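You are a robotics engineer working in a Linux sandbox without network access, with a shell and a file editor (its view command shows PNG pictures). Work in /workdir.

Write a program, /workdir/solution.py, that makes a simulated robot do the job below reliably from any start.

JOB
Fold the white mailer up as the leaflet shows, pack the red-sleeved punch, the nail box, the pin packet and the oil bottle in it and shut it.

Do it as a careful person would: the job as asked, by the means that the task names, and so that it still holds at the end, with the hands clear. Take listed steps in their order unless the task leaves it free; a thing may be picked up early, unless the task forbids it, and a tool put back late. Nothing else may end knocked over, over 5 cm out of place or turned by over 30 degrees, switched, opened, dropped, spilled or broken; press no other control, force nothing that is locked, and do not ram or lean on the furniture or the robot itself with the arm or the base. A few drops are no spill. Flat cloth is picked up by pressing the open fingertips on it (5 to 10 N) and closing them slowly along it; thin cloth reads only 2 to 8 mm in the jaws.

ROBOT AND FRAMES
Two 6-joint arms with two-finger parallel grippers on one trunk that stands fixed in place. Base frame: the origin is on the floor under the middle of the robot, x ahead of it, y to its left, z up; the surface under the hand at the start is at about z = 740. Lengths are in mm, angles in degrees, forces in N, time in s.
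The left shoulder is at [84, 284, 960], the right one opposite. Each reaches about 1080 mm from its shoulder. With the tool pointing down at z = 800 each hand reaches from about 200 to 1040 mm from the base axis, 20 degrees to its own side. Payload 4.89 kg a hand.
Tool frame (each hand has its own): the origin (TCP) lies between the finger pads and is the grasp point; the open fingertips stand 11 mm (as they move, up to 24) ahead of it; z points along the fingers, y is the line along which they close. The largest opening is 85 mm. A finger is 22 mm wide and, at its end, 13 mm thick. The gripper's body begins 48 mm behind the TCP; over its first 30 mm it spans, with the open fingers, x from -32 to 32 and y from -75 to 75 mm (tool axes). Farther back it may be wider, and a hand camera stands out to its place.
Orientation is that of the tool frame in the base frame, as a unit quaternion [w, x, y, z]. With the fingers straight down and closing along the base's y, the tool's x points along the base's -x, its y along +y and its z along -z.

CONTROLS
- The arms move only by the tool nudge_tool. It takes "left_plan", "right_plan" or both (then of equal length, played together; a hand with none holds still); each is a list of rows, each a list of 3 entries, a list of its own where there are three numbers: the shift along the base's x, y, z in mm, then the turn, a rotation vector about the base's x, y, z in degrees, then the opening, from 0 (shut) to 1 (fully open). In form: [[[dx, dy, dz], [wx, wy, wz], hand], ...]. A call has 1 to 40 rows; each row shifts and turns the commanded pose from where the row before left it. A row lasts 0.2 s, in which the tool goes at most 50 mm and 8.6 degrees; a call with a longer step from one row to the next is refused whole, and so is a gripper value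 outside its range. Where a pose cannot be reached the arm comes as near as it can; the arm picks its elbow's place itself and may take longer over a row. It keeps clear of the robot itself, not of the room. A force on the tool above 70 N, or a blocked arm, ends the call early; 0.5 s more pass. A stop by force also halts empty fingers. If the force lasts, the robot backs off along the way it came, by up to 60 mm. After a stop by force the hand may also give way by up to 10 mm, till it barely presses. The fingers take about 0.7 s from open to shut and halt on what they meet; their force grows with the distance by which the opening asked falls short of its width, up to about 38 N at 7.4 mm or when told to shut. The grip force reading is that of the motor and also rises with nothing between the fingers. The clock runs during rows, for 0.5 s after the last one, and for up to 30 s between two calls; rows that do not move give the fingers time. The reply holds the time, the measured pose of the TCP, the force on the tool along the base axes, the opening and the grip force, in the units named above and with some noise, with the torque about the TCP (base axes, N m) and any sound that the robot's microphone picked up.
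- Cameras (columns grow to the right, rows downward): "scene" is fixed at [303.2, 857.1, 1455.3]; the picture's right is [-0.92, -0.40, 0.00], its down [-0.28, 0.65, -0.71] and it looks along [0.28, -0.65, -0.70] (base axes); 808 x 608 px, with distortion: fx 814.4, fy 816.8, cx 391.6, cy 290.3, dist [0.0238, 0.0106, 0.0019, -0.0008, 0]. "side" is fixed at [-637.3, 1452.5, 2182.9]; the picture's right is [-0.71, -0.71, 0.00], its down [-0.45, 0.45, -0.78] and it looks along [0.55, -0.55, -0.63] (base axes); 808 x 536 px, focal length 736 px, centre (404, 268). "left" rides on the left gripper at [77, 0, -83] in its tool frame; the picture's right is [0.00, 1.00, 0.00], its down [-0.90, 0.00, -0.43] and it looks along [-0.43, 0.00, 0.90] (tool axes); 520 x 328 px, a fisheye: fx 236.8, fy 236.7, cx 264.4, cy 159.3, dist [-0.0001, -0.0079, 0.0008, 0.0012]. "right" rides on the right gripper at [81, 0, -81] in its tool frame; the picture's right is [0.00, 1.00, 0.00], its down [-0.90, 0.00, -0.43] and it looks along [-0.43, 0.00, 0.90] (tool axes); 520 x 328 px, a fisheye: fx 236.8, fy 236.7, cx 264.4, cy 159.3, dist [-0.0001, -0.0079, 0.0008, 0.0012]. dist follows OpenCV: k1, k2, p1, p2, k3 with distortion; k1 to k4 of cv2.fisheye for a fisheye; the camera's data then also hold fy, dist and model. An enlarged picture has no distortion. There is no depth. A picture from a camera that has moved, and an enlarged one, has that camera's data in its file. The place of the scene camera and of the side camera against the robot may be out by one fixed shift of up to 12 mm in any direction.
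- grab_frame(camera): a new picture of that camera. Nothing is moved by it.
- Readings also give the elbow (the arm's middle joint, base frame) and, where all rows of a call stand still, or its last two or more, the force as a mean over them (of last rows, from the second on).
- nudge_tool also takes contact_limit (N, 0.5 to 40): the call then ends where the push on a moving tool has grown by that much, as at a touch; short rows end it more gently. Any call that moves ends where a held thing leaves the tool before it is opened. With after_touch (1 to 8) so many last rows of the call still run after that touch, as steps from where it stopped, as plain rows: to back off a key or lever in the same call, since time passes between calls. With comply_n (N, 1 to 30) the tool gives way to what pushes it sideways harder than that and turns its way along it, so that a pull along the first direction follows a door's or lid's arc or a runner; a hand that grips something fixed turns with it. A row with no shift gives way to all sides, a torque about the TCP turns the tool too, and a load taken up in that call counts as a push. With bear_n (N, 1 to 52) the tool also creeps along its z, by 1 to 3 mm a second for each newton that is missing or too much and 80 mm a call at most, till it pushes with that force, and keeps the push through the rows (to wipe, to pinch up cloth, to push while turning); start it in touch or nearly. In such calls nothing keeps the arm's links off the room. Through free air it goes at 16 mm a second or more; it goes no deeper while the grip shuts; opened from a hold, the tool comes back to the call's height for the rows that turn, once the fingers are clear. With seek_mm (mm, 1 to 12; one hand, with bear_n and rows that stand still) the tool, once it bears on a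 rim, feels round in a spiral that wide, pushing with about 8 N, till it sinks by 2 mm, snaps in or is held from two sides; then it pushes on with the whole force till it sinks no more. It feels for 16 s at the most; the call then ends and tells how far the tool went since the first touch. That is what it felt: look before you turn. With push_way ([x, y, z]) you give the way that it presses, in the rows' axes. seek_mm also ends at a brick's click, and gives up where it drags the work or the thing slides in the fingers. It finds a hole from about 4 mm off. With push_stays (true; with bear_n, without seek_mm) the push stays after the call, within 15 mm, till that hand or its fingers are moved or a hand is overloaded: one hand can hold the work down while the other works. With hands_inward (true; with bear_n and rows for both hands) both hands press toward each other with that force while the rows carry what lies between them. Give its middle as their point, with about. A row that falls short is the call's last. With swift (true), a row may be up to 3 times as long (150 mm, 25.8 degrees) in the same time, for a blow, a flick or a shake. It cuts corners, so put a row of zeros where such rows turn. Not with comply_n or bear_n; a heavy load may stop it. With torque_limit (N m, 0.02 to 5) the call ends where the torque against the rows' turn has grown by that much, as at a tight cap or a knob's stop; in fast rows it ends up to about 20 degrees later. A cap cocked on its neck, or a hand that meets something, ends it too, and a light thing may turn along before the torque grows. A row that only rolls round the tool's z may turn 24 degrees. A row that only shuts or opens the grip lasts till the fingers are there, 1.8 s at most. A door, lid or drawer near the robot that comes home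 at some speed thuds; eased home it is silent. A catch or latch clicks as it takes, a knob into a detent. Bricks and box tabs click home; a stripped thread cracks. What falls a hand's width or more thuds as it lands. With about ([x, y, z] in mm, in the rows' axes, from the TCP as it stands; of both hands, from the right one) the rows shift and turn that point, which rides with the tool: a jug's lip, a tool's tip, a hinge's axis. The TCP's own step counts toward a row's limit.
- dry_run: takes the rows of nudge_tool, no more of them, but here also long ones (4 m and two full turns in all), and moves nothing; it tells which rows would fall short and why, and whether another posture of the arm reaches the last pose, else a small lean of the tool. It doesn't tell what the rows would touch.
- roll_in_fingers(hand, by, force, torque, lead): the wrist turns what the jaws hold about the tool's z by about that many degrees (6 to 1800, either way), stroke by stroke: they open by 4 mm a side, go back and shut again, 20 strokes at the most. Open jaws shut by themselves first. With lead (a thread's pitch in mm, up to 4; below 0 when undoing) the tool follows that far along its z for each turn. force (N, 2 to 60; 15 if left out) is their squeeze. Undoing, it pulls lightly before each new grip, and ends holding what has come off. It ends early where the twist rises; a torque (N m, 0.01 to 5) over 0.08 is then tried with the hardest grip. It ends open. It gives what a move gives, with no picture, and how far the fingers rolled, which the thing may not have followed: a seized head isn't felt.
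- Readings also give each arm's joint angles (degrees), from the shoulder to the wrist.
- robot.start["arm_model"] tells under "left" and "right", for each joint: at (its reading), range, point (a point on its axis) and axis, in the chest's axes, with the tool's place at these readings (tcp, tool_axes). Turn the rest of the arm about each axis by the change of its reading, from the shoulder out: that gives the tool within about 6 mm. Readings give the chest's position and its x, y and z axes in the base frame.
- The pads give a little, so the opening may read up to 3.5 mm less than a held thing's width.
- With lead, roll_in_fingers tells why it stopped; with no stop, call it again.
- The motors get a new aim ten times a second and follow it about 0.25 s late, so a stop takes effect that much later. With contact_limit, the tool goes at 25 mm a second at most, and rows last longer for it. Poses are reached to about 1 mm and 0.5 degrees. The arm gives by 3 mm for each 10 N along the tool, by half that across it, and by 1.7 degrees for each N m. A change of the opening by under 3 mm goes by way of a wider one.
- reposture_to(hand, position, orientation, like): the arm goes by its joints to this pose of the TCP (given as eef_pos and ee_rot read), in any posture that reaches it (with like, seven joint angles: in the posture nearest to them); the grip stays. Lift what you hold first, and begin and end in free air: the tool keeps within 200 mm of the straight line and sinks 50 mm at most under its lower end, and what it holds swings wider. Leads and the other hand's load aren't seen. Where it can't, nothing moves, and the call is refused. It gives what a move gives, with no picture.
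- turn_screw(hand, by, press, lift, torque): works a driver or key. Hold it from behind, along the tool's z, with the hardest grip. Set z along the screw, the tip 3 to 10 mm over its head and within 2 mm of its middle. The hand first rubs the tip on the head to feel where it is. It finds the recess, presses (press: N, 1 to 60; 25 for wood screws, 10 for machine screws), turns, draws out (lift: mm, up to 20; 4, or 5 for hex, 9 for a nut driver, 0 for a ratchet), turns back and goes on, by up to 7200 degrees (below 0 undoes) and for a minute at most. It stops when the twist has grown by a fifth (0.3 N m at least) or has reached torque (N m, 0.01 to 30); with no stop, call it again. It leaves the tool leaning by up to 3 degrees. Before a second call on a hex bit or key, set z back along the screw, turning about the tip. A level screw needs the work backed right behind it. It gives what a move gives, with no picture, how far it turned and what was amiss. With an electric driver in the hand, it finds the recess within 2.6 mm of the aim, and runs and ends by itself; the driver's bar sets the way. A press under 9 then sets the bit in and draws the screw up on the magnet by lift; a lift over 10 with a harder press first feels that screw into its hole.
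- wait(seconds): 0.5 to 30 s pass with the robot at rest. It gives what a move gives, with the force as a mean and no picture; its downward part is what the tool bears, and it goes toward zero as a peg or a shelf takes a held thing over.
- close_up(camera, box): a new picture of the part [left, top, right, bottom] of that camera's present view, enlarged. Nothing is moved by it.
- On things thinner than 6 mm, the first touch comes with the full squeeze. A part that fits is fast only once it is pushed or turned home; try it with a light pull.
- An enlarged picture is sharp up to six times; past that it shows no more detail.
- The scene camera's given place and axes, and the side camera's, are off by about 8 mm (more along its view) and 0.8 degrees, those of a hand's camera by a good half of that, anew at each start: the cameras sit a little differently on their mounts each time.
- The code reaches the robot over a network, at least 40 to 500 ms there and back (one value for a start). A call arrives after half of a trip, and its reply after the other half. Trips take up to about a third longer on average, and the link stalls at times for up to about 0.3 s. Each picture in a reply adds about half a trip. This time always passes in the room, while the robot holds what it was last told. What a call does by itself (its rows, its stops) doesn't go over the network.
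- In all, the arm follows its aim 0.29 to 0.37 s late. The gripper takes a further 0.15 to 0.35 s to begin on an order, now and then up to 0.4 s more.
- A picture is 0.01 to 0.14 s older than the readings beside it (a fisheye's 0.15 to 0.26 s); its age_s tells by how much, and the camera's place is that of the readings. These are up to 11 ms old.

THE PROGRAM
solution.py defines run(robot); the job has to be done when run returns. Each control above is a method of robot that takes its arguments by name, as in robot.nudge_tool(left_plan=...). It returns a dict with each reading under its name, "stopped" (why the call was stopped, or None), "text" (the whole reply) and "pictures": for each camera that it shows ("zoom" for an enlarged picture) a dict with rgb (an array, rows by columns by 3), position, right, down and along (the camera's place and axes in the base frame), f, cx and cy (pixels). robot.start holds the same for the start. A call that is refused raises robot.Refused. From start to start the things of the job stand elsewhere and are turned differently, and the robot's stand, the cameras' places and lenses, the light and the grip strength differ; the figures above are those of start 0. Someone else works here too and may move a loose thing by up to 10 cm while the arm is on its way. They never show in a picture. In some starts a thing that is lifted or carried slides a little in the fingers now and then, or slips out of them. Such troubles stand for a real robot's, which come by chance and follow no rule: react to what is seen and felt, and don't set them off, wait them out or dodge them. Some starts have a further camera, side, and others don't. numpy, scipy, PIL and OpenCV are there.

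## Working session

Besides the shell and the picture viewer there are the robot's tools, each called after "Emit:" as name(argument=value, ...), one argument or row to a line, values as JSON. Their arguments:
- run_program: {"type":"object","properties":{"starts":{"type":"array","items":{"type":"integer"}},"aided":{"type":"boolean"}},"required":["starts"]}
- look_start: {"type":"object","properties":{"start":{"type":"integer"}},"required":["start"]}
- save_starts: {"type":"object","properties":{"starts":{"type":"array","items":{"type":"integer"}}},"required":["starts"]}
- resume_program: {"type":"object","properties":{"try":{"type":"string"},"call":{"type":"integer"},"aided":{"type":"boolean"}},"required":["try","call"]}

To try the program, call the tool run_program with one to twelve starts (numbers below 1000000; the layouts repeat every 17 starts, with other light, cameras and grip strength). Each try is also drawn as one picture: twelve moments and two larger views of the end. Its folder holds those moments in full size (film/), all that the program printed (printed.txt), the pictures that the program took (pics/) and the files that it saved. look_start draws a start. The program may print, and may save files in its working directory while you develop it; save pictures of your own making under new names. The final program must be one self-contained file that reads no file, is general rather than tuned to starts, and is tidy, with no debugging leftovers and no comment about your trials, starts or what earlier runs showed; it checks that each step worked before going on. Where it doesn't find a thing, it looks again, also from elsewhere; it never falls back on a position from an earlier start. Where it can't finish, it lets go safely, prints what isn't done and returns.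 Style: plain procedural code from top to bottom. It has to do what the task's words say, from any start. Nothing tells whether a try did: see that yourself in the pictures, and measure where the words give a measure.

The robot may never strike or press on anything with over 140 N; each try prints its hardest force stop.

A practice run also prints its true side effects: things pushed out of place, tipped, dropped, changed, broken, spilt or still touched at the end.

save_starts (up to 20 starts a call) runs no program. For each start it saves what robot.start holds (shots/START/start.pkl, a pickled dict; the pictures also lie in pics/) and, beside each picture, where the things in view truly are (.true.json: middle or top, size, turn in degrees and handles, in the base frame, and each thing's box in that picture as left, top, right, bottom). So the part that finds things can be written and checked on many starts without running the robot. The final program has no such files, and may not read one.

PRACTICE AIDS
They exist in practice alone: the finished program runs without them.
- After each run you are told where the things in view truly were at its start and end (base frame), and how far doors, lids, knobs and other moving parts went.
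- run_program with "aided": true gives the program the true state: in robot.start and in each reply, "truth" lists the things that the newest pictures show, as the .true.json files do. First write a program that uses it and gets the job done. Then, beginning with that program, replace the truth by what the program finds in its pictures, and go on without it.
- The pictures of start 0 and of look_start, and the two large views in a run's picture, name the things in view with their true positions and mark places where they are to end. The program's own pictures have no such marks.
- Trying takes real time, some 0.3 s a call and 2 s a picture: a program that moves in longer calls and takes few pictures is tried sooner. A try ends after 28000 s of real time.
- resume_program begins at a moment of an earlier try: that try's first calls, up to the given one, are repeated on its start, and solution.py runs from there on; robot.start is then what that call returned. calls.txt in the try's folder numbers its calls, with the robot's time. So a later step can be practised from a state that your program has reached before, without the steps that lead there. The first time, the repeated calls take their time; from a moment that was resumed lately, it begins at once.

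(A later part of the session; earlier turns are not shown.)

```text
truly, at the end (base frame, mm): white mailer middle [582.0, 37.0, 741.0], turned -90.0 degrees; red-sleeved punch middle [543.0, 39.0, 758.0], turned 90.0 degrees; white mailer inside top [586.0, 37.0, 743.0], turned -90.0 degrees; nail box middle [596.0, 103.0, 754.0], turned 180.0 degrees; pin packet middle [603.0, 51.0, 752.0], turned 176.0 degrees; oil bottle middle [595.0, -4.0, 752.0], turned 0.0 degrees; white mailer left wall top middle [583.0, 142.0, 803.0], turned to 87.5 degrees (shut 90.0, open 0.0); white mailer right wall top middle [582.0, -68.0, 803.0], turned to 90.3 degrees (shut 90.0, open 0.0); white mailer left front ear middle [547.0, 143.0, 773.0], turned to 89.5 degrees (shut 90.0, open 0.0); white mailer right front ear middle [546.0, -68.0, 773.0], turned to 89.5 degrees (shut 90.0, open 0.0); white mailer left lid wing middle [583.0, 135.0, 778.0], turned to 88.9 degrees (shut 90.0, open 0.0); white mailer right lid wing middle [582.0, -60.0, 778.0], turned to 88.9 degrees (shut 90.0, open 0.0); white mailer right outer wall middle [582.0, -71.0, 772.0], turned to 89.5 degrees (shut 90.0, open 0.0); white mailer left outer wall middle [583.0, 146.0, 772.0], turned to 89.5 degrees (shut 90.0, open 0.0); white mailer left inner wall middle [583.0, 139.0, 773.0], turned to 91.9 degrees (shut 90.0, open 0.0); white mailer right inner wall middle [582.0, -64.0, 772.0], turned to 89.1 degrees (shut 90.0, open 0.0)
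truly, parts that move: white mailer right back ear turns from 90 (shut) to 0 (open) degrees: -0 at the start, -0 to -0 on the way, -0 at the end; white mailer right outer wall turns from 90 (shut) to 0 (open) degrees: -0.6 at the start, -0.6 to -0.6 on the way, -0.6 at the end; white mailer right wall top turns from 90 (shut) to 0 (open) degrees: 0.2 at the start, 0.2 to 0.2 on the way, 0.2 at the end; white mailer right inner wall turns from 90 (shut) to 0 (open) degrees: 0.3 at the start, 0.3 to 0.3 on the way, 0.3 at the end; white mailer right front ear turns from 90 (shut) to 0 (open) degrees: 0.5 at the start, 0.5 to 0.5 on the way, 0.5 at the end; white mailer right lid wing turns from 90 (shut) to 0 (open) degrees: -0 at the start, -0 to -0 on the way, -0 at the end; white mailer back wall turns from 90 (shut) to 0 (open) degrees: -2.7 at the start, -2.7 to -2.7 on the way, -2.7 at the end; white mailer left inner wall turns from 90 (shut) to 0 (open) degrees: 1.6 at the start, 1.6 to 1.6 on the way, 1.6 at the end
The mailer is folded, packed and shut.

start 24: the program ran to its end; ended at 915 s after 316 calls; force stops 0; side effects: none; picture: runs/072_start24/film.png
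truly, at the start (base frame, mm): white mailer middle [716.0, -136.0, 750.0], turned -27.0 degrees; red-sleeved punch middle [681.0, -409.0, 762.0], turned -45.0 degrees; white mailer inside top [717.0, -132.0, 751.0], turned -27.0 degrees; nail box middle [522.0, 158.0, 751.0], turned 0.0 degrees; pin packet middle [633.0, 157.0, 749.0], turned -138.0 degrees; oil bottle middle [448.0, 82.0, 749.0], turned 87.0 degrees; leaflet middle [861.0, 358.0, 873.0], turned -89.0 degrees; white mailer left lid wing middle [689.0, 77.0, 742.0], turned to 3.5 degrees (shut 90.0, open 0.0); white mailer front wall middle [676.0, -216.0, 750.0], turned to 0.0 degrees (shut 90.0, open 0.0); white mailer right front ear middle [793.0, -273.0, 759.0], turned to -0.0 degrees (shut 90.0, open 0.0); punch rest middle [682.0, -408.0, 745.0], turned -45.0 degrees; white mailer left back ear middle [638.0, 2.0, 742.0], turned to 3.1 degrees (shut 90.0, open 0.0); white mailer tuck flap middle [833.0, 98.0, 749.0], turned to 2.7 degrees (shut 90.0, open 0.0); white mailer lid middle [796.0, 23.0, 749.0], turned to -0.2 degrees (shut 90.0, open 0.0); white mailer left front ear middle [559.0, -156.0, 742.0], turned to 2.7 degrees (shut 90.0, open 0.0); white mailer right outer wall middle [840.0, -198.0, 758.0], turned to -1.3 degrees (shut 90.0, open 0.0)
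truly, at the end (base frame, mm): white mailer middle [585.0, 30.0, 741.0], turned -88.0 degrees; red-sleeved punch middle [546.0, 31.0, 758.0], turned 92.0 degrees; white mailer inside top [589.0, 30.0, 743.0], turned -88.0 degrees; nail box middle [598.0, 96.0, 754.0], turned 2.0 degrees; pin packet middle [610.0, 45.0, 752.0], turned 178.0 degrees; oil bottle middle [603.0, -10.0, 752.0], turned 2.0 degrees; white mailer left wall top middle [582.0, 135.0, 803.0], turned to 88.0 degrees (shut 90.0, open 0.0); white mailer right wall top middle [589.0, -75.0, 803.0], turned to 88.9 degrees (shut 90.0, open 0.0); white mailer left front ear middle [546.0, 134.0, 773.0], turned to 89.5 degrees (shut 90.0, open 0.0); white mailer left lid wing middle [584.0, 127.0, 778.0], turned to 89.0 degrees (shut 90.0, open 0.0); white mailer right front ear middle [553.0, -76.0, 773.0], turned to 89.5 degrees (shut 90.0, open 0.0); white mailer left outer wall middle [582.0, 138.0, 772.0], turned to 89.5 degrees (shut 90.0, open 0.0); white mailer right lid wing middle [590.0, -67.0, 778.0], turned to 89.0 degrees (shut 90.0, open 0.0); white mailer left inner wall middle [582.0, 131.0, 773.0], turned to 91.3 degrees (shut 90.0, open 0.0); white mailer right outer wall middle [589.0, -78.0, 772.0], turned to 89.5 degrees (shut 90.0, open 0.0); white mailer right inner wall middle [589.0, -71.0, 773.0], turned to 90.5 degrees (shut 90.0, open 0.0)
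truly, parts that move: white mailer left lid wing turns from 90 (shut) to 0 (open) degrees: 3.5 at the start, 3.5 to 3.5 on the way, 3.5 at the end; white mailer front wall turns from 90 (shut) to 0 (open) degrees: 0 at the start, 0 to 0 on the way, 0 at the end; white mailer right front ear turns from 90 (shut) to 0 (open) degrees: -0 at the start, -0 to -0 on the way, -0 at the end; white mailer left back ear turns from 90 (shut) to 0 (open) degrees: 3.1 at the start, 3.1 to 3.1 on the way, 3.1 at the end; white mailer tuck flap turns from 90 (shut) to 0 (open) degrees: 2.7 at the start, 2.7 to 2.7 on the way, 2.7 at the end; white mailer lid turns from 90 (shut) to 0 (open) degrees: -0.2 at the start, -0.2 to -0.2 on the way, -0.2 at the end; white mailer left front ear turns from 90 (shut) to 0 (open) degrees: 2.7 at the start, 2.7 to 2.7 on the way, 2.7 at the end; white mailer right outer wall turns from 90 (shut) to 0 (open) degrees: -1.3 at the start, -1.3 to -1.3 on the way, -1.3 at the end
The mailer is folded, packed and shut.

start 25: the program ran to its end; ended at 226 s after 91 calls; force stops 0; side effects: none; picture: runs/072_start25/film.png
truly, at the start (base frame, mm): white mailer middle [770.0, -105.0, 742.0], turned -43.0 degrees; red-sleeved punch middle [691.0, -367.0, 762.0], turned -76.0 degrees; white mailer inside top [773.0, -102.0, 743.0], turned -43.0 degrees; nail box middle [575.0, 330.0, 751.0], turned 53.0 degrees; pin packet middle [575.0, 185.0, 749.0], turned 125.0 degrees; oil bottle middle [680.0, 142.0, 749.0], turned -89.0 degrees; punch rest middle [692.0, -367.0, 745.0], turned -76.0 degrees; white mailer front wall middle [709.0, -170.0, 742.0], turned to 0.0 degrees (shut 90.0, open 0.0); white mailer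 left front ear middle [614.0, -79.0, 742.0], turned to -0.0 degrees (shut 90.0, open 0.0); white mailer right front ear middle [805.0, -259.0, 742.0], turned to 0.0 degrees (shut 90.0, open 0.0); white mailer left lid wing middle [806.0, 107.0, 744.0], turned to 0.0 degrees (shut 90.0, open 0.0); leaflet middle [961.0, 352.0, 873.0], turned -90.0 degrees; white mailer left inner wall middle [620.0, 36.0, 742.0], turned to -0.0 degrees (shut 90.0, open 0.0); white mailer left back ear middle [735.0, 49.0, 743.0], turned to 0.0 degrees (shut 90.0, open 0.0); white mailer left wall top middle [644.0, 14.0, 742.0], turned to -0.0 degrees (shut 90.0, open 0.0); white mailer left outer wall middle [669.0, -10.0, 742.0], turned to -0.0 degrees (shut 90.0, open 0.0)
truly, at the end (base frame, mm): white mailer middle [738.0, -121.0, 742.0], turned -42.0 degrees; red-sleeved punch middle [691.0, -367.0, 762.0], turned -76.0 degrees; white mailer inside top [740.0, -118.0, 743.0], turned -42.0 degrees; nail box middle [575.0, 330.0, 751.0], turned 53.0 degrees; pin packet middle [575.0, 185.0, 749.0], turned 125.0 degrees; oil bottle middle [680.0, 142.0, 749.0], turned -89.0 degrees; white mailer right outer wall middle [841.0, -214.0, 742.0], turned to 0.0 degrees (shut 90.0, open 0.0); white mailer back wall middle [798.0, -54.0, 742.0], turned to 0.1 degrees (shut 90.0, open 0.0); white mailer front wall middle [678.0, -187.0, 742.0], turned to 0.1 degrees (shut 90.0, open 0.0); white mailer right back ear middle [894.0, -143.0, 742.0], turned to 0.4 degrees (shut 90.0, open 0.0); white mailer right wall top middle [866.0, -237.0, 742.0], turned to -0.0 degrees (shut 90.0, open 0.0); white mailer right front ear middle [776.0, -274.0, 742.0], turned to 0.1 degrees (shut 90.0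, open 0.0); white mailer right inner wall middle [891.0, -259.0, 742.0], turned to 0.0 degrees (shut 90.0, open 0.0); white mailer lid middle [857.0, 11.0, 742.0], turned to -0.2 degrees (shut 90.0, open 0.0); white mailer right lid wing middle [946.0, -69.0, 742.0], turned to 0.5 degrees (shut 90.0, open 0.0); white mailer left outer wall middle [635.0, -28.0, 742.0], turned to 0.1 degrees (shut 90.0, open 0.0)
truly, parts that move: white mailer front wall turns from 90 (shut) to 0 (open) degrees: 0 at the start, 0 to 0 on the way, 0 at the end; white mailer left front ear turns from 90 (shut) to 0 (open) degrees: -0 at the start, -0 to -0 on the way, -0 at the end; white mailer right front ear turns from 90 (shut) to 0 (open) degrees: 0 at the start, 0 to 0 on the way, 0 at the end; white mailer left lid wing turns from 90 (shut) to 0 (open) degrees: 0 at the start, 0 to 0 on the way, 0 at the end; white mailer left inner wall turns from 90 (shut) to 0 (open) degrees: -0 at the start, -0 to -0 on the way, -0 at the end; white mailer left back ear turns from 90 (shut) to 0 (open) degrees: 0 at the start, 0 to 0 on the way, 0 at the end; white mailer left wall top turns from 90 (shut) to 0 (open) degrees: -0 at the start, -0 to -0 on the way, -0 at the end; white mailer left outer wall turns from 90 (shut) to 0 (open) degrees: -0 at the start, -0 to -0 on the way, -0 at the end
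Stopped because the blank is caught. Not done: folding the mailer, packing the punch, packing the nail box, packing the pin packet, packing the oil bottle, shutting the lid.

start 29: the program ran to its end; ended at 933 s after 309 calls; force stops 0; side effects: none; picture: runs/072_start29/film.png
truly, at the start (base frame, mm): white mailer middle [706.0, -139.0, 741.0], turned 145.0 degrees; red-sleeved punch middle [604.0, -452.0, 762.0], turned -14.0 degrees; white mailer inside top [704.0, -142.0, 743.0], turned 145.0 degrees; nail box middle [468.0, 220.0, 751.0], turned 148.0 degrees; pin packet middle [640.0, 320.0, 749.0], turned -161.0 degrees; oil bottle middle [572.0, 220.0, 749.0], turned -25.0 degrees; white mailer lid middle [604.0, -284.0, 741.0], turned to -0.0 degrees (shut 90.0, open 0.0); white mailer tuck flap middle [556.0, -353.0, 741.0], turned to -0.0 degrees (shut 90.0, open 0.0); white mailer right lid wing middle [506.0, -216.0, 741.0], turned to 0.0 degrees (shut 90.0, open 0.0); white mailer back wall middle [655.0, -212.0, 741.0], turned to -0.0 degrees (shut 90.0, open 0.0); white mailer right inner wall middle [537.0, -21.0, 741.0], turned to 0.0 degrees (shut 90.0, open 0.0); white mailer right front ear middle [649.0, 9.0, 741.0], turned to -0.0 degrees (shut 90.0, open 0.0); white mailer right wall top middle [565.0, -40.0, 741.0], turned to 0.0 degrees (shut 90.0, open 0.0); white mailer right back ear middle [548.0, -136.0, 741.0], turned to 0.0 degrees (shut 90.0, open 0.0); white mailer left lid wing middle [702.0, -354.0, 741.0], turned to 0.0 degrees (shut 90.0, open 0.0); white mailer right outer wall middle [592.0, -59.0, 741.0], turned to -0.0 degrees (shut 90.0, open 0.0)
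truly, at the end (base frame, mm): white mailer middle [592.0, 6.0, 742.0], turned -103.0 degrees; red-sleeved punch middle [552.0, 17.0, 759.0], turned 78.0 degrees; white mailer inside top [596.0, 5.0, 743.0], turned -103.0 degrees; nail box middle [618.0, 68.0, 754.0], turned 167.0 degrees; pin packet middle [617.0, 15.0, 752.0], turned 165.0 degrees; oil bottle middle [598.0, -37.0, 752.0], turned -13.0 degrees; white mailer right lid wing middle [584.0, -108.0, 848.0], turned to 46.5 degrees (shut 90.0, open 0.0); white mailer tuck flap middle [588.0, 6.0, 930.0], turned to 0.6 degrees (shut 90.0, open 0.0); white mailer left lid wing middle [633.0, 110.0, 847.0], turned to 52.2 degrees (shut 90.0, open 0.0); white mailer right wall top middle [568.0, -97.0, 802.0], turned to 95.0 degrees (shut 90.0, open 0.0); white mailer left wall top middle [615.0, 108.0, 802.0], turned to 95.0 degrees (shut 90.0, open 0.0); white mailer lid middle [624.0, -2.0, 854.0], turned to 24.7 degrees (shut 90.0, open 0.0); white mailer right outer wall middle [568.0, -100.0, 772.0], turned to 89.5 degrees (shut 90.0, open 0.0); white mailer left front ear middle [581.0, 116.0, 773.0], turned to 89.5 degrees (shut 90.0, open 0.0); white mailer right front ear middle [534.0, -89.0, 773.0], turned to 89.5 degrees (shut 90.0, open 0.0); white mailer right inner wall middle [569.0, -93.0, 772.0], turned to 84.3 degrees (shut 90.0, open 0.0)
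truly, parts that move: white mailer lid turns from 90 (shut) to 0 (open) degrees: -0 at the start, -0 to -0 on the way, -0 at the end; white mailer tuck flap turns from 90 (shut) to 0 (open) degrees: -0 at the start, -0 to -0 on the way, -0 at the end; white mailer right lid wing turns from 90 (shut) to 0 (open) degrees: 0 at the start, 0 to 0 on the way, 0 at the end; white mailer back wall turns from 90 (shut) to 0 (open) degrees: -0 at the start, -0 to -0 on the way, 0 at the end; white mailer right inner wall turns from 90 (shut) to 0 (open) degrees: 0 at the start, 0 to 0 on the way, -0 at the end; white mailer right front ear turns from 90 (shut) to 0 (open) degrees: -0 at the start, -0 to -0 on the way, 0 at the end; white mailer right wall top turns from 90 (shut) to 0 (open) degrees: 0 at the start, 0 to 0 on the way, -0 at the end; white mailer right back ear turns from 90 (shut) to 0 (open) degrees: 0 at the start, 0 to 0 on the way, 0 at the end
fetch: the right hand lost its hold
fetch: the left hand missed the nail box
fold_wings: the left hand missed its wing
fold_wings: the left hand missed its wing
fold_wings: the left hand missed its wing
Stopped because not folded far enough: lid, left wing, right wing. Not done: shutting the lid.

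start 30: the program ran to its end; ended at 816 s after 281 calls; force stops 0; side effects: none; picture: runs/072_start30/film.png
truly, at the start (base frame, mm): white mailer middle [678.0, -26.0, 741.0], turned -70.0 degrees; red-sleeved punch middle [560.0, -279.0, 762.0], turned -135.0 degrees; white mailer inside top [682.0, -25.0, 743.0], turned -70.0 degrees; nail box middle [677.0, 343.0, 751.0], turned 31.0 degrees; pin packet middle [753.0, 247.0, 749.0], turned 126.0 degrees; oil bottle middle [860.0, 235.0, 749.0], turned 138.0 degrees; white mailer left inner wall middle [607.0, 168.0, 741.0], turned to 0.0 degrees (shut 90.0, open 0.0); white mailer left back ear middle [716.0, 128.0, 741.0], turned to 0.0 degrees (shut 90.0, open 0.0); white mailer left lid wing middle [805.0, 148.0, 741.0], turned to 0.0 degrees (shut 90.0, open 0.0); white mailer left wall top middle [619.0, 136.0, 741.0], turned to 0.0 degrees (shut 90.0, open 0.0); white mailer right front ear middle [640.0, -179.0, 741.0], turned to -0.0 degrees (shut 90.0, open 0.0); punch rest middle [560.0, -279.0, 745.0], turned -135.0 degrees; white mailer front wall middle [594.0, -57.0, 741.0], turned to 0.0 degrees (shut 90.0, open 0.0); white mailer left outer wall middle [630.0, 105.0, 741.0], turned to -0.0 degrees (shut 90.0, open 0.0); leaflet middle [934.0, 509.0, 873.0], turned -91.0 degrees; white mailer right outer wall middle [726.0, -156.0, 741.0], turned to -0.0 degrees (shut 90.0, open 0.0)
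truly, at the end (base frame, mm): white mailer middle [588.0, 29.0, 741.0], turned -92.0 degrees; red-sleeved punch middle [549.0, 23.0, 758.0], turned -92.0 degrees; white mailer inside top [592.0, 29.0, 743.0], turned -92.0 degrees; nail box middle [604.0, 92.0, 754.0], turned -2.0 degrees; pin packet middle [609.0, 42.0, 752.0], turned 178.0 degrees; oil bottle middle [602.0, -12.0, 752.0], turned 178.0 degrees; white mailer left wall top middle [591.0, 134.0, 803.0], turned to 86.1 degrees (shut 90.0, open 0.0); white mailer right wall top middle [584.0, -76.0, 803.0], turned to 86.8 degrees (shut 90.0, open 0.0); white mailer left front ear middle [556.0, 135.0, 773.0], turned to 89.5 degrees (shut 90.0, open 0.0); white mailer left lid wing middle [591.0, 126.0, 778.0], turned to 89.0 degrees (shut 90.0, open 0.0); white mailer right front ear middle [548.0, -75.0, 773.0], turned to 89.5 degrees (shut 90.0, open 0.0); white mailer right lid wing middle [585.0, -69.0, 778.0], turned to 89.0 degrees (shut 90.0, open 0.0); white mailer left outer wall middle [592.0, 137.0, 772.0], turned to 89.6 degrees (shut 90.0, open 0.0); white mailer right outer wall middle [584.0, -80.0, 772.0], turned to 89.5 degrees (shut 90.0, open 0.0); white mailer left inner wall middle [591.0, 130.0, 773.0], turned to 93.2 degrees (shut 90.0, open 0.0); white mailer right inner wall middle [584.0, -73.0, 773.0], turned to 92.6 degrees (shut 90.0, open 0.0)
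truly, parts that move: white mailer left inner wall turns from 90 (shut) to 0 (open) degrees: 0 at the start, 0 to 0 on the way, 0 at the end; white mailer left back ear turns from 90 (shut) to 0 (open) degrees: 0 at the start, 0 to 0 on the way, 0 at the end; white mailer left lid wing turns from 90 (shut) to 0 (open) degrees: 0 at the start, 0 to 0 on the way, 0 at the end; white mailer left wall top turns from 90 (shut) to 0 (open) degrees: 0 at the start, 0 to 0 on the way, 0 at the end; white mailer right front ear turns from 90 (shut) to 0 (open) degrees: -0 at the start, -0 to -0 on the way, -0 at the end; white mailer front wall turns from 90 (shut) to 0 (open) degrees: 0 at the start, 0 to 0 on the way, 0 at the end; white mailer left outer wall turns from 90 (shut) to 0 (open) degrees: -0 at the start, -0 to -0 on the way, -0 at the end; white mailer right outer wall turns from 90 (shut) to 0 (open) degrees: -0 at the start, -0 to -0 on the way, -0 at the end
The mailer is folded, packed and shut.

start 31: the program ran to its end; ended at 887 s after 294 calls; force stops 0; side effects: none; picture: runs/072_start31/film.png
truly, at the start (base frame, mm): white mailer middle [602.0, 27.0, 741.0], turned -40.0 degrees; red-sleeved punch middle [613.0, -372.0, 762.0], turned -65.0 degrees; white mailer inside top [604.0, 31.0, 743.0], turned -40.0 degrees; nail box middle [410.0, 448.0, 751.0], turned -79.0 degrees; pin packet middle [527.0, 266.0, 749.0], turned 161.0 degrees; oil bottle middle [535.0, 406.0, 749.0], turned 92.0 degrees; leaflet middle [773.0, 508.0, 873.0], turned -95.0 degrees; white mailer front wall middle [544.0, -41.0, 741.0], turned to 0.0 degrees (shut 90.0, open 0.0); white mailer right front ear middle [645.0, -125.0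, 741.0], turned to -0.0 degrees (shut 90.0, open 0.0); white mailer right outer wall middle [708.0, -62.0, 741.0], turned to -0.0 degrees (shut 90.0, open 0.0); white mailer left front ear middle [445.0, 45.0, 741.0], turned to -0.0 degrees (shut 90.0, open 0.0); white mailer right wall top middle [733.0, -84.0, 741.0], turned to 0.0 degrees (shut 90.0, open 0.0); white mailer back wall middle [660.0, 96.0, 741.0], turned to -0.0 degrees (shut 90.0, open 0.0); white mailer left outer wall middle [496.0, 117.0, 741.0], turned to -0.0 degrees (shut 90.0, open 0.0); white mailer right inner wall middle [759.0, -106.0, 741.0], turned to 0.0 degrees (shut 90.0, open 0.0); white mailer right back ear middle [759.0, 10.0, 741.0], turned to 0.0 degrees (shut 90.0, open 0.0)
truly, at the end (base frame, mm): white mailer middle [581.0, 44.0, 741.0], turned -91.0 degrees; red-sleeved punch middle [542.0, 45.0, 758.0], turned 89.0 degrees; white mailer inside top [585.0, 44.0, 743.0], turned -91.0 degrees; nail box middle [597.0, 110.0, 754.0], turned 179.0 degrees; pin packet middle [605.0, 59.0, 752.0], turned 175.0 degrees; oil bottle middle [595.0, 4.0, 752.0], turned -1.0 degrees; white mailer right wall top middle [579.0, -61.0, 803.0], turned to 88.5 degrees (shut 90.0, open 0.0); white mailer left wall top middle [583.0, 149.0, 803.0], turned to 83.7 degrees (shut 90.0, open 0.0); white mailer right front ear middle [544.0, -60.0, 773.0], turned to 89.5 degrees (shut 90.0, open 0.0); white mailer left front ear middle [548.0, 150.0, 773.0], turned to 89.5 degrees (shut 90.0, open 0.0); white mailer right lid wing middle [580.0, -53.0, 778.0], turned to 89.0 degrees (shut 90.0, open 0.0); white mailer left lid wing middle [583.0, 141.0, 778.0], turned to 89.0 degrees (shut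 90.0, open 0.0); white mailer right outer wall middle [579.0, -64.0, 772.0], turned to 89.5 degrees (shut 90.0, open 0.0); white mailer left outer wall middle [583.0, 153.0, 772.0], turned to 89.6 degrees (shut 90.0, open 0.0); white mailer right inner wall middle [579.0, -57.0, 773.0], turned to 90.8 degrees (shut 90.0, open 0.0); white mailer left inner wall middle [583.0, 145.0, 773.0], turned to 95.6 degrees (shut 90.0, open 0.0)
truly, parts that move: white mailer front wall turns from 90 (shut) to 0 (open) degrees: 0 at the start, 0 to 0 on the way, 0 at the end; white mailer right front ear turns from 90 (shut) to 0 (open) degrees: -0 at the start, -0 to -0 on the way, -0 at the end; white mailer right outer wall turns from 90 (shut) to 0 (open) degrees: -0 at the start, -0 to -0 on the way, -0 at the end; white mailer left front ear turns from 90 (shut) to 0 (open) degrees: -0 at the start, -0 to -0 on the way, 0 at the end; white mailer right wall top turns from 90 (shut) to 0 (open) degrees: 0 at the start, 0 to 0 on the way, 0 at the end; white mailer back wall turns from 90 (shut) to 0 (open) degrees: -0 at the start, -0 to -0 on the way, 0 at the end; white mailer left outer wall turns from 90 (shut) to 0 (open) degrees: -0 at the start, -0 to -0 on the way, 0 at the end; white mailer right inner wall turns from 90 (shut) to 0 (open) degrees: 0 at the start, 0 to 0 on the way, 0 at the end
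The mailer is folded, packed and shut.
```

```bash
cd /workdir; for s in 19 21 33 29 26 30; do echo == $s; grep -E "fold_wings|both" runs/072_start$s/trace.txt | head -9 | sed -E 's/<(work_through|run|attempt):[0-9]+//g; s/-0,/0,/g; s/ l[fb]e[0-9]+//g; s/ r[fb]e[0-9]+//g; s/ [lr][oi][0-9]+//g' | cut -c1-190; grep "look at" runs/072_start$s/log.txt | grep -E "lw|rw" | head -1 | cut -c1-160; done
```

```text
== 19
262 fold_wings:1125 |L -122,56,138 w2.8 F3,0,0 |R 123,57,137 w2.8 F-3,0,0 M1,3,2 y-90 t0 lt87 rt90
263 both:1120<fold_wings:1130 |L -94,35,139 w3.0 F-1,-1,0 |R 96,36,138 w3.1 F2,1,-0 M0,4,2 y-91 t0 lw96 lt87 rw96 rt90
264 both:1120<fold_wings:1131 |L -97,-16,85 w2.8 F-2,-1,-0 |R 96,-17,84 w2.9 F1,0,4 M0,3,1 y-91 t0 lw92 lt87 rw92 rt90
265 both:1120<fold_wings:1133 |L -121,-40,222 w24.0 F0,0,0 |R 122,-40,222 w23.4 F1,0,0 M0,3,1 y-91 t0 lw83 lt87 rw82 rt90
266 fold_wings:1137 |L -210,-50,251 w24.0 F0,0,-0 |r 121,-40,222 w23.4 F1,-1,0 M0,3,1 y-91 t0 lw83 lt87 rw82 rt90
267 fold_wings:1137 |l -210,-50,251 w24.0 F0,-1,0 |R 210,-51,250 w23.4 F0,0,0 M0,3,1 y-91 t0 lw83 lt87 rw82 rt90
271 fold_wings:1125 |L -123,19,126 w0.0 F-1,-1,0 |R 98,-2,112 w2.7 F1,1,-1 M0,-1,1 y-91 t0 lw83 lt87 rw89 rt90
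282 fold_wings:1125 |L -122,17,124 w0.2 F0,0,-0 |R 101,-3,115 w3.0 F1,0,1 M1,0,1 y-92 t0 lw82 lt87 rw85 rt90
289 fold_wings:1125 |L -122,22,127 w0.2 F1,0,1 |R 99,0,114 w3.5 F1,1,-0 M0,0,2 y-92 t0 lw82 lt87 rw88 rt90
270 771s look at 593,26 -90.6 err -1.4,0.6,-0.1 0.4 li=28/29 lw=1/83 rw=89/82 [0.77 0.8]
== 21
254 fold_wings:1125 |L -123,62,138 w2.9 F0,0,1 |R 123,61,139 w2.9 F0,0,0 M0,-1,2 y-91 t0 lt88 rt86
255 both:1120<fold_wings:1130 |L -95,35,138 w3.3 F1,0,-0 |R 95,35,138 w3.2 F-2,0,0 M0,-2,2 y-91 t0 lw95 lt88 rw96 rt86
256 both:1120<fold_wings:1131 |L -95,-16,85 w2.6 F0,-1,1 |R 97,-16,83 w2.8 F1,0,3 M0,3,1 y-91 t0 lw92 lt88 rw92 rt86
257 both:1120<fold_wings:1133 |L -123,-43,221 w23.9 F1,0,-1 |R 123,-40,222 w24.2 F0,0,0 M0,3,1 y-91 t0 lw83 lt88 rw82 rt86
258 fold_wings:1137 |L -210,-51,251 w23.9 F1,-1,-0 |r 122,-40,222 w24.2 F0,-1,0 M0,3,1 y-91 t0 lw83 lt88 rw82 rt86
259 fold_wings:1137 |l -210,-51,251 w23.9 F0,0,-1 |R 210,-50,250 w24.2 F0,-1,-1 M0,3,1 y-91 t0 lw83 lt88 rw82 rt86
266 fold_wings:1125 |L -122,15,125 w0.4 F1,0,0 |R 98,1,113 w2.8 F2,0,-0 M-1,0,1 y-91 t0 lw82 lt88 rw85 rt86
273 fold_wings:1125 |L -124,19,124 w0.0 F1,1,0 |R 98,-1,112 w2.8 F0,0,0 M0,0,1 y-92 t0 lw82 lt88 rw85 rt86
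280 fold_wings:1125 |L -124,19,126 w0.0 F0,0,-1 |R 98,-1,113 w2.9 F0,1,1 M-1,0,1 y-92 t0 lw82 lt88 rw86 rt86
265 774s look at 583,16 -91.2 err -0.2,0.3,-0.2 -0.2 fr=96/86 li=28/29 lw=13/83 rw=85/82 [0.68 0.7] [0.93 0.9]
== 33
261 fold_wings:1125 |L -122,61,137 w2.4 F2,-1,0 |R 124,60,138 w3.4 F-2,1,1 M-1,-1,2 y-90 t0 lt91 rw-2 rt88
262 both:1120<fold_wings:1130 |L -94,35,136 w3.5 F0,0,0 |R 95,35,138 w3.4 F-2,0,0 M1,-1,2 y-89 t0 lw95 lt90 rw96 rt88
263 both:1120<fold_wings:1131 |L -97,-16,84 w2.8 F-1,2,3 |R 96,-17,83 w2.9 F1,0,-0 M0,3,2 y-89 t0 lw92 lt90 rw92 rt88
264 both:1120<fold_wings:1133 |L -122,-40,221 w23.9 F-1,0,-0 |R 123,-44,220 w24.1 F0,-1,0 M0,3,1 y-89 t0 lw82 lt90 rw82 rt88
265 fold_wings:1137 |L -211,-49,251 w23.9 F-1,-1,0 |r 123,-44,220 w24.1 F1,0,0 M0,3,1 y-89 t0 lw82 lt90 rw82 rt88
266 fold_wings:1137 |l -211,-48,251 w23.9 F0,1,-0 |R 210,-49,251 w24.1 F0,0,-0 M0,3,1 y-89 t0 lw82 lt90 rw82 rt88
270 fold_wings:1125 |L -125,21,127 w0.1 F0,0,-0 |R 96,0,115 w2.7 F1,-1,1 M-2,-1,1 y-90 t0 lw82 lt90 rw89 rt88
277 fold_wings:1125 |L -123,24,129 w0.0 F0,0,-0 |R 103,7,119 w3.2 F2,0,0 M-2,2,2 y-96 t0 lw67 lt90 rw70 rt89
284 fold_wings:1125 |L -122,21,132 w0.0 F-1,-3,11 |R 107,2,116 w3.0 F2,2,-0 M-3,16,2 y-106 t0 lw75 lt92 rw63 rt93
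269 868s look at 590,8 -89.2 err 0.5,0.2,-0.1 -0.2 fr=93/86 li=26/28 lw=3/82 rw=89/82 [0.72 0.8]
== 29
279 fold_wings:1125 |L -122,62,137 w2.7 F3,0,-0 |R 122,62,138 w2.7 F-2,0,-0 M0,-2,1 y-90 t0 lt86 rt93
280 both:1120<fold_wings:1130 |L -95,34,138 w2.7 F-3,0,-1 |R 95,35,138 w2.7 F2,-1,0 M1,-3,2 y-89 t0 lw95 lt86 rw97 rt93
281 both:1120<fold_wings:1131 |L -95,-16,83 w3.1 F-1,-1,2 |R 96,-16,84 w2.7 F0,-1,0 M0,3,1 y-89 t0 lw92 lt86 rw92 rt92
282 both:1120<fold_wings:1133 |L -121,-42,219 w24.1 F-1,0,0 |R 121,-40,221 w24.4 F0,1,0 M0,3,1 y-89 t0 lw83 lt86 rw82 rt92
283 fold_wings:1137 |L -208,-50,250 w24.1 F0,0,-1 |r 121,-40,221 w24.4 F1,0,-0 M0,3,1 y-89 t0 lw83 lt86 rw82 rt92
284 fold_wings:1137 |l -208,-50,250 w24.1 F0,0,0 |R 210,-50,250 w24.4 F0,0,0 M0,3,1 y-89 t0 lw83 lt86 rw82 rt92
288 fold_wings:1125 |L -123,23,127 w0.0 F-1,-1,-0 |R 97,-2,113 w2.9 F1,-1,-0 M-1,0,1 y-90 t0 lw82 lt86 rw89 rt92
295 fold_wings:1125 |L -122,22,129 w0.0 F-1,0,-0 |R 112,9,122 w3.4 F1,0,0 M-1,2,2 y-97 t0 lw75 lt88 rw51 rt93
302 fold_wings:1125 |L -120,16,130 w0.0 F-5,-4,15 |R 114,9,121 w3.0 F1,2,-0 M-1,17,1 y-105 t0 lw72 lt95 rw45 rt95
287 863s look at 587,-1 -89.2 err -0.4,-0.1,-0.3 -0.2 ba=92/86 li=27/29 lw=1/83 rw=89/82 [0.75 0.8]
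== 26
243 fold_wings:1125 |L -122,61,138 w2.7 F0,0,-0 |R 122,63,137 w2.7 F0,0,-0 M-1,-1,1 y-89 t0 lt90 rt91
244 both:1120<fold_wings:1130 |L -93,37,140 w2.7 F-3,0,1 |R 95,35,139 w2.7 F4,1,-2 M2,-1,2 y-89 t1 lw96 lt90 rw97 rt91
245 both:1120<fold_wings:1131 |L -95,-15,86 w2.7 F-5,0,3 |R 96,-16,84 w2.7 F4,0,-0 M1,4,2 y-89 t0 lw92 lt90 rw93 rt90
246 both:1120<fold_wings:1133 |L -121,-40,221 w23.5 F0,0,1 |R 122,-41,220 w24.0 F0,-1,-0 M1,4,1 y-90 t0 lw86 lt90 rw86 rt90
247 fold_wings:1137 |L -209,-49,251 w23.5 F0,0,-0 |r 122,-40,220 w24.0 F0,0,0 M1,4,1 y-90 t0 lw86 lt90 rw86 rt90
248 fold_wings:1137 |l -209,-49,251 w23.5 F0,0,1 |R 210,-51,252 w24.0 F0,0,0 M1,4,1 y-90 t0 lw86 lt90 rw86 rt90
251 718s look at 581,-18 -89.6 err 0.1,0.3,-0.6 0.4 ba=92/86 li=32/33 lw=92/86 rw=91/86 [0.95 0.8]
== 30
260 fold_wings:1125 |L -124,62,139 w3.0 F0,0,1 |R 122,63,138 w2.8 F0,-1,0 M1,-2,2 y-90 t0 lt86 rt87
261 both:1120<fold_wings:1130 |L -94,33,139 w3.4 F2,0,2 |R 94,34,138 w3.1 F2,1,-1 M-1,-3,2 y-91 t0 lw96 lt86 rw95 rt87
262 both:1120<fold_wings:1131 |L -95,-17,82 w3.4 F1,0,0 |R 97,-15,84 w3.1 F0,2,3 M1,3,2 y-91 t0 lw92 lt86 rw92 rt87
263 both:1120<fold_wings:1133 |L -123,-42,220 w24.0 F0,0,-0 |R 121,-41,222 w24.0 F0,0,-0 M1,3,1 y-91 t0 lw86 lt86 rw86 rt87
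264 fold_wings:1137 |L -211,-50,249 w24.0 F1,0,1 |r 121,-41,222 w24.0 F0,0,-1 M1,3,1 y-91 t0 lw86 lt86 rw86 rt87
265 fold_wings:1137 |l -211,-51,249 w24.0 F-1,0,-0 |R 209,-51,250 w24.0 F0,1,0 M1,3,1 y-91 t0 lw86 lt86 rw86 rt87
268 764s look at 587,28 -90.6 err -0.4,0.7,-0.5 0.4 li=34/34 lw=94/86 rw=89/86 [0.91 0.7]
```

```bash
cd /workdir && cat tools/ev.py; python3 tools/ev.py 072_start19 -v 270 | tail -8
```

```text
"""offline check of look_at_mailer on saved data: tools/ev.py RUN... [-v n]"""
import sys,pickle,glob,time,copy
exec(''.join(open(f).read() for f in sorted(glob.glob('src/[a-i]_*.py'))))
from PIL import Image
TN = {'front': 'front wall', 'back': 'back wall', 'lid': 'lid', 'tuck': 'tuck flap'}
for _s in ('left ', 'right '):
    TN.update({_s + a: _s + b for a, b in (('front ear', 'front ear'), ('back ear', 'back ear'), ('wing', 'lid wing'), ('outer', 'outer wall'), ('top', 'wall top'), ('inner', 'inner wall'))})
ab = lambda n: ''.join(w[0] for w in n.split()) if ' ' in n else n[:2]
def stream(f):
    out=[]
    with open(f,'rb') as h:
        while True:
            try: out.append(pickle.load(h))
            except EOFError: return out
def looks(run):
    for f in sorted(glob.glob(f'runs/{run}*/data.pkl')):
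        cur=None
        for r in stream(f)+[dict(kind='end')]:
            if r['kind']=='view':
                if cur and len(cur['views'])<6 and r['n']-cur['last']<=3: cur['views'].append(r); cur['last']=r['n']
            else:
                if cur and cur['views']: yield cur
                cur=dict(r,views=[],last=r['n']+1,run=f.split('/')[1]) if r['kind']=='look' else None
def overlay(view,box,z=2):
    im=cv2.resize(view.lens['rgb'],None,fx=z,fy=z,interpolation=cv2.INTER_CUBIC)
    P,Wy,O,_=pose_mailer(box); k,q,n,g=outline_in(view,P,Wy,O); off,f=edge_offsets(view,q,n,2)
    for p,o,ok in zip(q,off,f): cv2.circle(im,tuple(np.rint((p+.5)*z-.5).astype(int)),1,(0,255,0) if ok and abs(o)<1.2 else (255,0,0),-1)
    return im
def setup(L):
    now.wood={}; now.mount=copy.deepcopy(L['mount']); now.calibrated=True; now.rehearsal=None
    now.box=SimpleNamespace(**copy.deepcopy(L['prior'])); now.origin,now.axes=now.box.origin,now.box.axes
    return [prepare(v['hand'],v['pic']) for v in L['views']]
def line(L,b):
    T=L['views'][-1]['T']; m=T.get('white mailer')
    if not m: return ' '.join(f"{ab(n)}={b.folds.get(n,0):.0f}" for n in b.folds)
    A=turn(UP,m['yaw']); e=A.T@(b.origin-vec(*m['centre'][:2],TABLE))
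    tf={n:T[t]['now'] for n,t in TN.items() if t in T}
    return f"err {e[0]:.1f},{e[1]:.1f} {wrap(heading(b.axes[:,0])-m['yaw']):.1f} "+' '.join(f"{ab(n)}={b.folds.get(n,0):.0f}/{tf[n]:.0f}" for n in tf if n in L['worked'] or abs(b.folds.get(n,0)-tf[n])>6)
if __name__=='__main__':
    args=sys.argv[1:]; show=None
    if '-v' in args: i=args.index('-v'); show=int(args[i+1]); args=args[:i]
    for run in args:
        for L in looks(run):
            if show and L['n']!=show: continue
            if L['worked']==['left outer']: L['worked'].append('left top')
            V=setup(L); pairs=[V[i:i+2] for i in range(0,len(V),2)]; used=[]; fits=[]
            def look(st):
                used.append(pairs[min(len(used),len(pairs)-1)]); return used[-1]
            ff=fit_mailer
            def fit_mailer(*a,**k):
                r=ff(*a,**k); fits.append(f'[{r[0]:.2f} {r[1]:.1f}]'); return r
            t=time.time()
            try: look_at_mailer(L['worked']); s=''
            except Trouble as e: s='TROUBLE'
            fit_mailer=ff
            print(L['run'],L['n'],line(L,now.box),*fits,s,f'{time.time()-t:.1f}s')
            if show: Image.fromarray(np.hstack([overlay(v,now.box,2)[:,120:920] for v in used[-1]])).save('v/s.png')
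```

```bash
cd /workdir && for s in 19 21; do grep "look at" runs/072_start$s/log.txt | grep -E "lw" | cut -c1-160; done; python3 tools/ev.py 072_start19 -v 267 | tail -8
```

```text
270 771s look at 593,26 -90.6 err -1.4,0.6,-0.1 0.4 li=28/29 lw=1/83 rw=89/82 [0.77 0.8]
281 796s look at 590,29 -91.5 err -2.2,-0.8,-0.2 0.5 li=27/28 lw=12/82 rw=86/82 [0.63 0.8] [0.85 0.9]
288 816s look at 590,29 -91.8 err -0.4,-0.3,-0.3 0.2 li=24/27 lw=6/82 rw=88/82 [0.70 0.8]
295 836s look at 583,32 -96.5 err -0.7,0.6,-0.2 -0.5 li=24/22 lw=20/73 rw=70/69 [0.81 0.8]
265 774s look at 583,16 -91.2 err -0.2,0.3,-0.2 -0.2 fr=96/86 li=28/29 lw=13/83 rw=85/82 [0.68 0.7] [0.93 0.9]
272 795s look at 583,17 -91.8 err 0.3,-0.4,-0.3 0.2 fr=97/86 ba=93/86 li=27/28 lw=7/82 rw=86/82 [0.78 0.7]
279 816s look at 582,17 -91.8 err 0.1,-1.0,-0.1 0.2 fr=97/86 li=27/27 lw=4/82 rw=86/82 [0.74 0.7]
286 838s look at 575,20 -95.5 err -0.7,-0.9,-0.2 -0.5 fr=97/86 li=22/21 lw=21/70 rw=74/72 [0.72 0.7]
072_start19 267 err -1.4,0.6 0.4 li=28/29 lw=1/83 rw=89/82 [0.77 0.8]  1.9s
```

View /workdir/v/s.png

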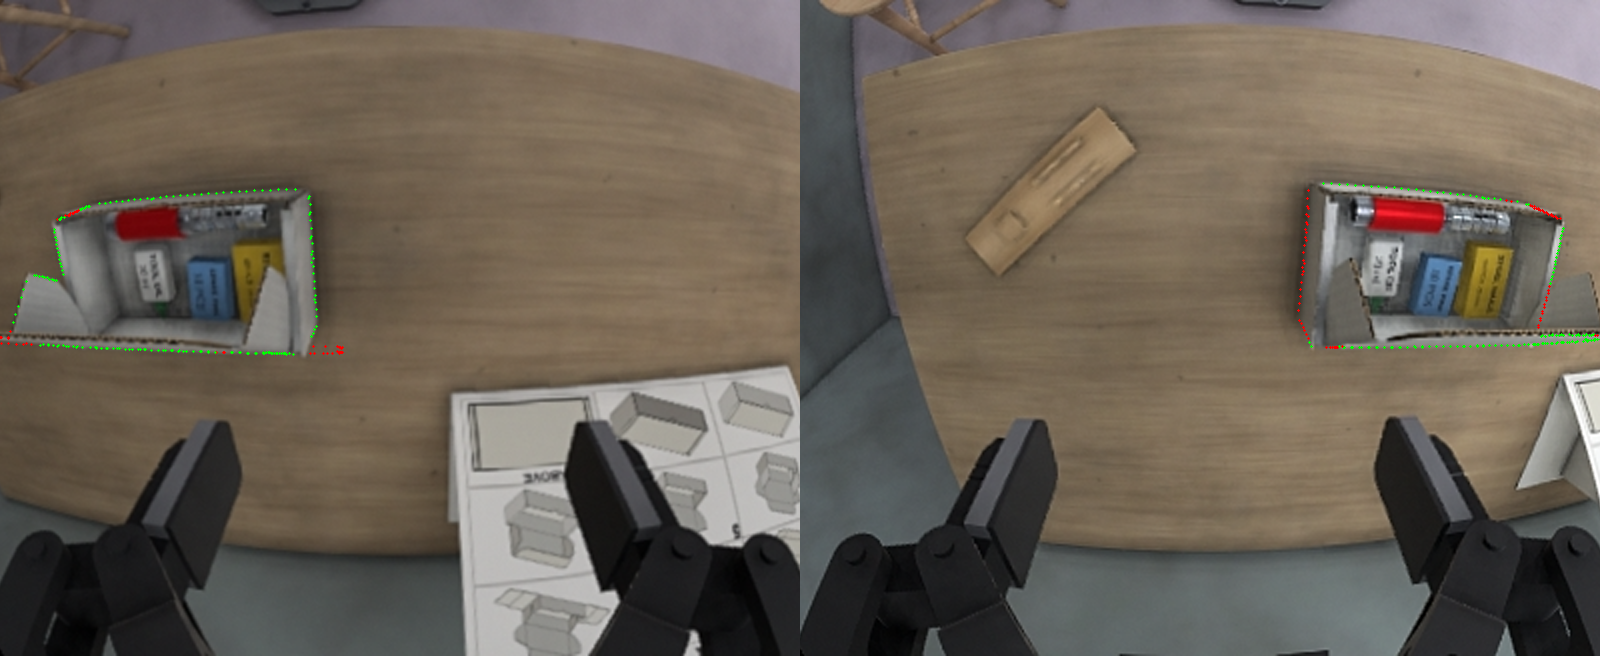

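```bash
cd /workdir && cat runs/072*/log.txt | grep "look at" | grep -oE "\[[0-9.]+ [0-9.]+\].*" | awk '{print NF/2, substr($1,2,3)}' | sort | uniq -c; cat runs/072*/log.txt | grep "look at" | grep -E "\[0\.[0-7]" | cut -c1-170 | grep -v "lw=" ; ./lg 072_start25 180; grep -hE "PRINT" runs/072*/log.txt | grep -v wing | cut -c1-120
```

```text
     14 1 0.7
     38 1 0.8
    109 1 0.9
     27 1 1.0
      2 2 0.6
252 747s look at 583,32 -89.1 err 0.3,-0.7,-0.5 -0.1  [0.78 0.7]
87 254s look at 591,95 -89.0 err 0.1,0.4,-0.1 -0.0 fr=88/83 ba=83/83 lbe=-2/-8 [0.79 0.7]
281 815s look at 594,29 -91.9 err 0.2,5.9,-0.2 0.1 li=82/91 tu=98/88 [0.76 0.8]
072_start25 17:01
0 0s find at 771,-102 -43.3 err -1.4,2.8,1.3 -0.3  [0.99 2.5]
9 20s calibrate at 770,-104 -43.1 err -0.3,0.5,0.2 -0.1  [1.00 0.4]
15 28s things punch 686,-338 m2.3 h32 err -2.2,2.6 1 | nail box 574,330 m2.7 h22 err -0.4,0.3 2 | pin packet 574,185 m3.1 h18 err 0.7,0.6 -1 | oil bottle 679,151 m2.5 h18 err 0.6,-
31 72s calibrate at 824,-200 -42.9 err -0.5,0.0,0.2 0.1  [1.00 0.4]
37 80s things punch 685,-336 m1.8 h32 err -4.6,1.7 0 | nail box 575,330 m2.9 h22 err -0.2,-0.3 2 | pin packet 576,185 m3.2 h18 err -0.5,-0.6 0 | oil bottle 680,152 m2.9 h18 err 0.4
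53 131s calibrate at 743,-121 -42.7 err -0.1,1.2,0.2 0.3  [1.00 0.4]
59 139s things punch 685,-337 m2.3 h32 err -4.0,1.2 0 | nail box 575,329 m3.3 h22 err -0.4,-0.6 2 | pin packet 575,185 m3.2 h18 err -0.3,-0.1 -1 | oil bottle 679,151 m2.8 h18 err 0
75 183s calibrate at 818,-198 -42.4 err -0.6,1.2,0.2 0.6  [1.00 0.4]
81 191s things punch 685,-335 m1.9 h32 err -5.2,1.6 0 | nail box 575,329 m2.9 h22 err -0.6,-0.9 2 | pin packet 575,184 m2.7 h18 err -0.7,0.2 0 | oil bottle 679,152 m3.4 h18 err 0.1
91 226s PRINT Stopped because the blank is caught. Not done: folding the mailer, packing the punch, packing the nail box, packing the pin packet, packing the oil bottle, shutting t
Stopped because the blank is caught. Not done: folding the mailer, packing the punch, packing the nail box, packing the pin packet, packing the oil bottle, shutting the lid.
302 962s PRINT The mailer is folded, packed and shut.
203 635s PRINT fetch: the left hand missed the nail box
316 915s PRINT The mailer is folded, packed and shut.
91 226s PRINT Stopped because the blank is caught. Not done: folding the mailer, packing the punch, packing the nail box
192 593s PRINT fetch: the left hand lost its hold
264 769s PRINT The mailer is folded, packed and shut.
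235 709s PRINT fetch: the left hand missed the pin packet
293 860s PRINT The mailer is folded, packed and shut.
202 657s PRINT fetch: the right hand lost its hold
229 722s PRINT fetch: the left hand missed the nail box
281 815s PRINT The mailer is folded, packed and shut.
294 886s PRINT The mailer is folded, packed and shut.
30 79s PRINT shift_thing: the left hand lost its hold
```

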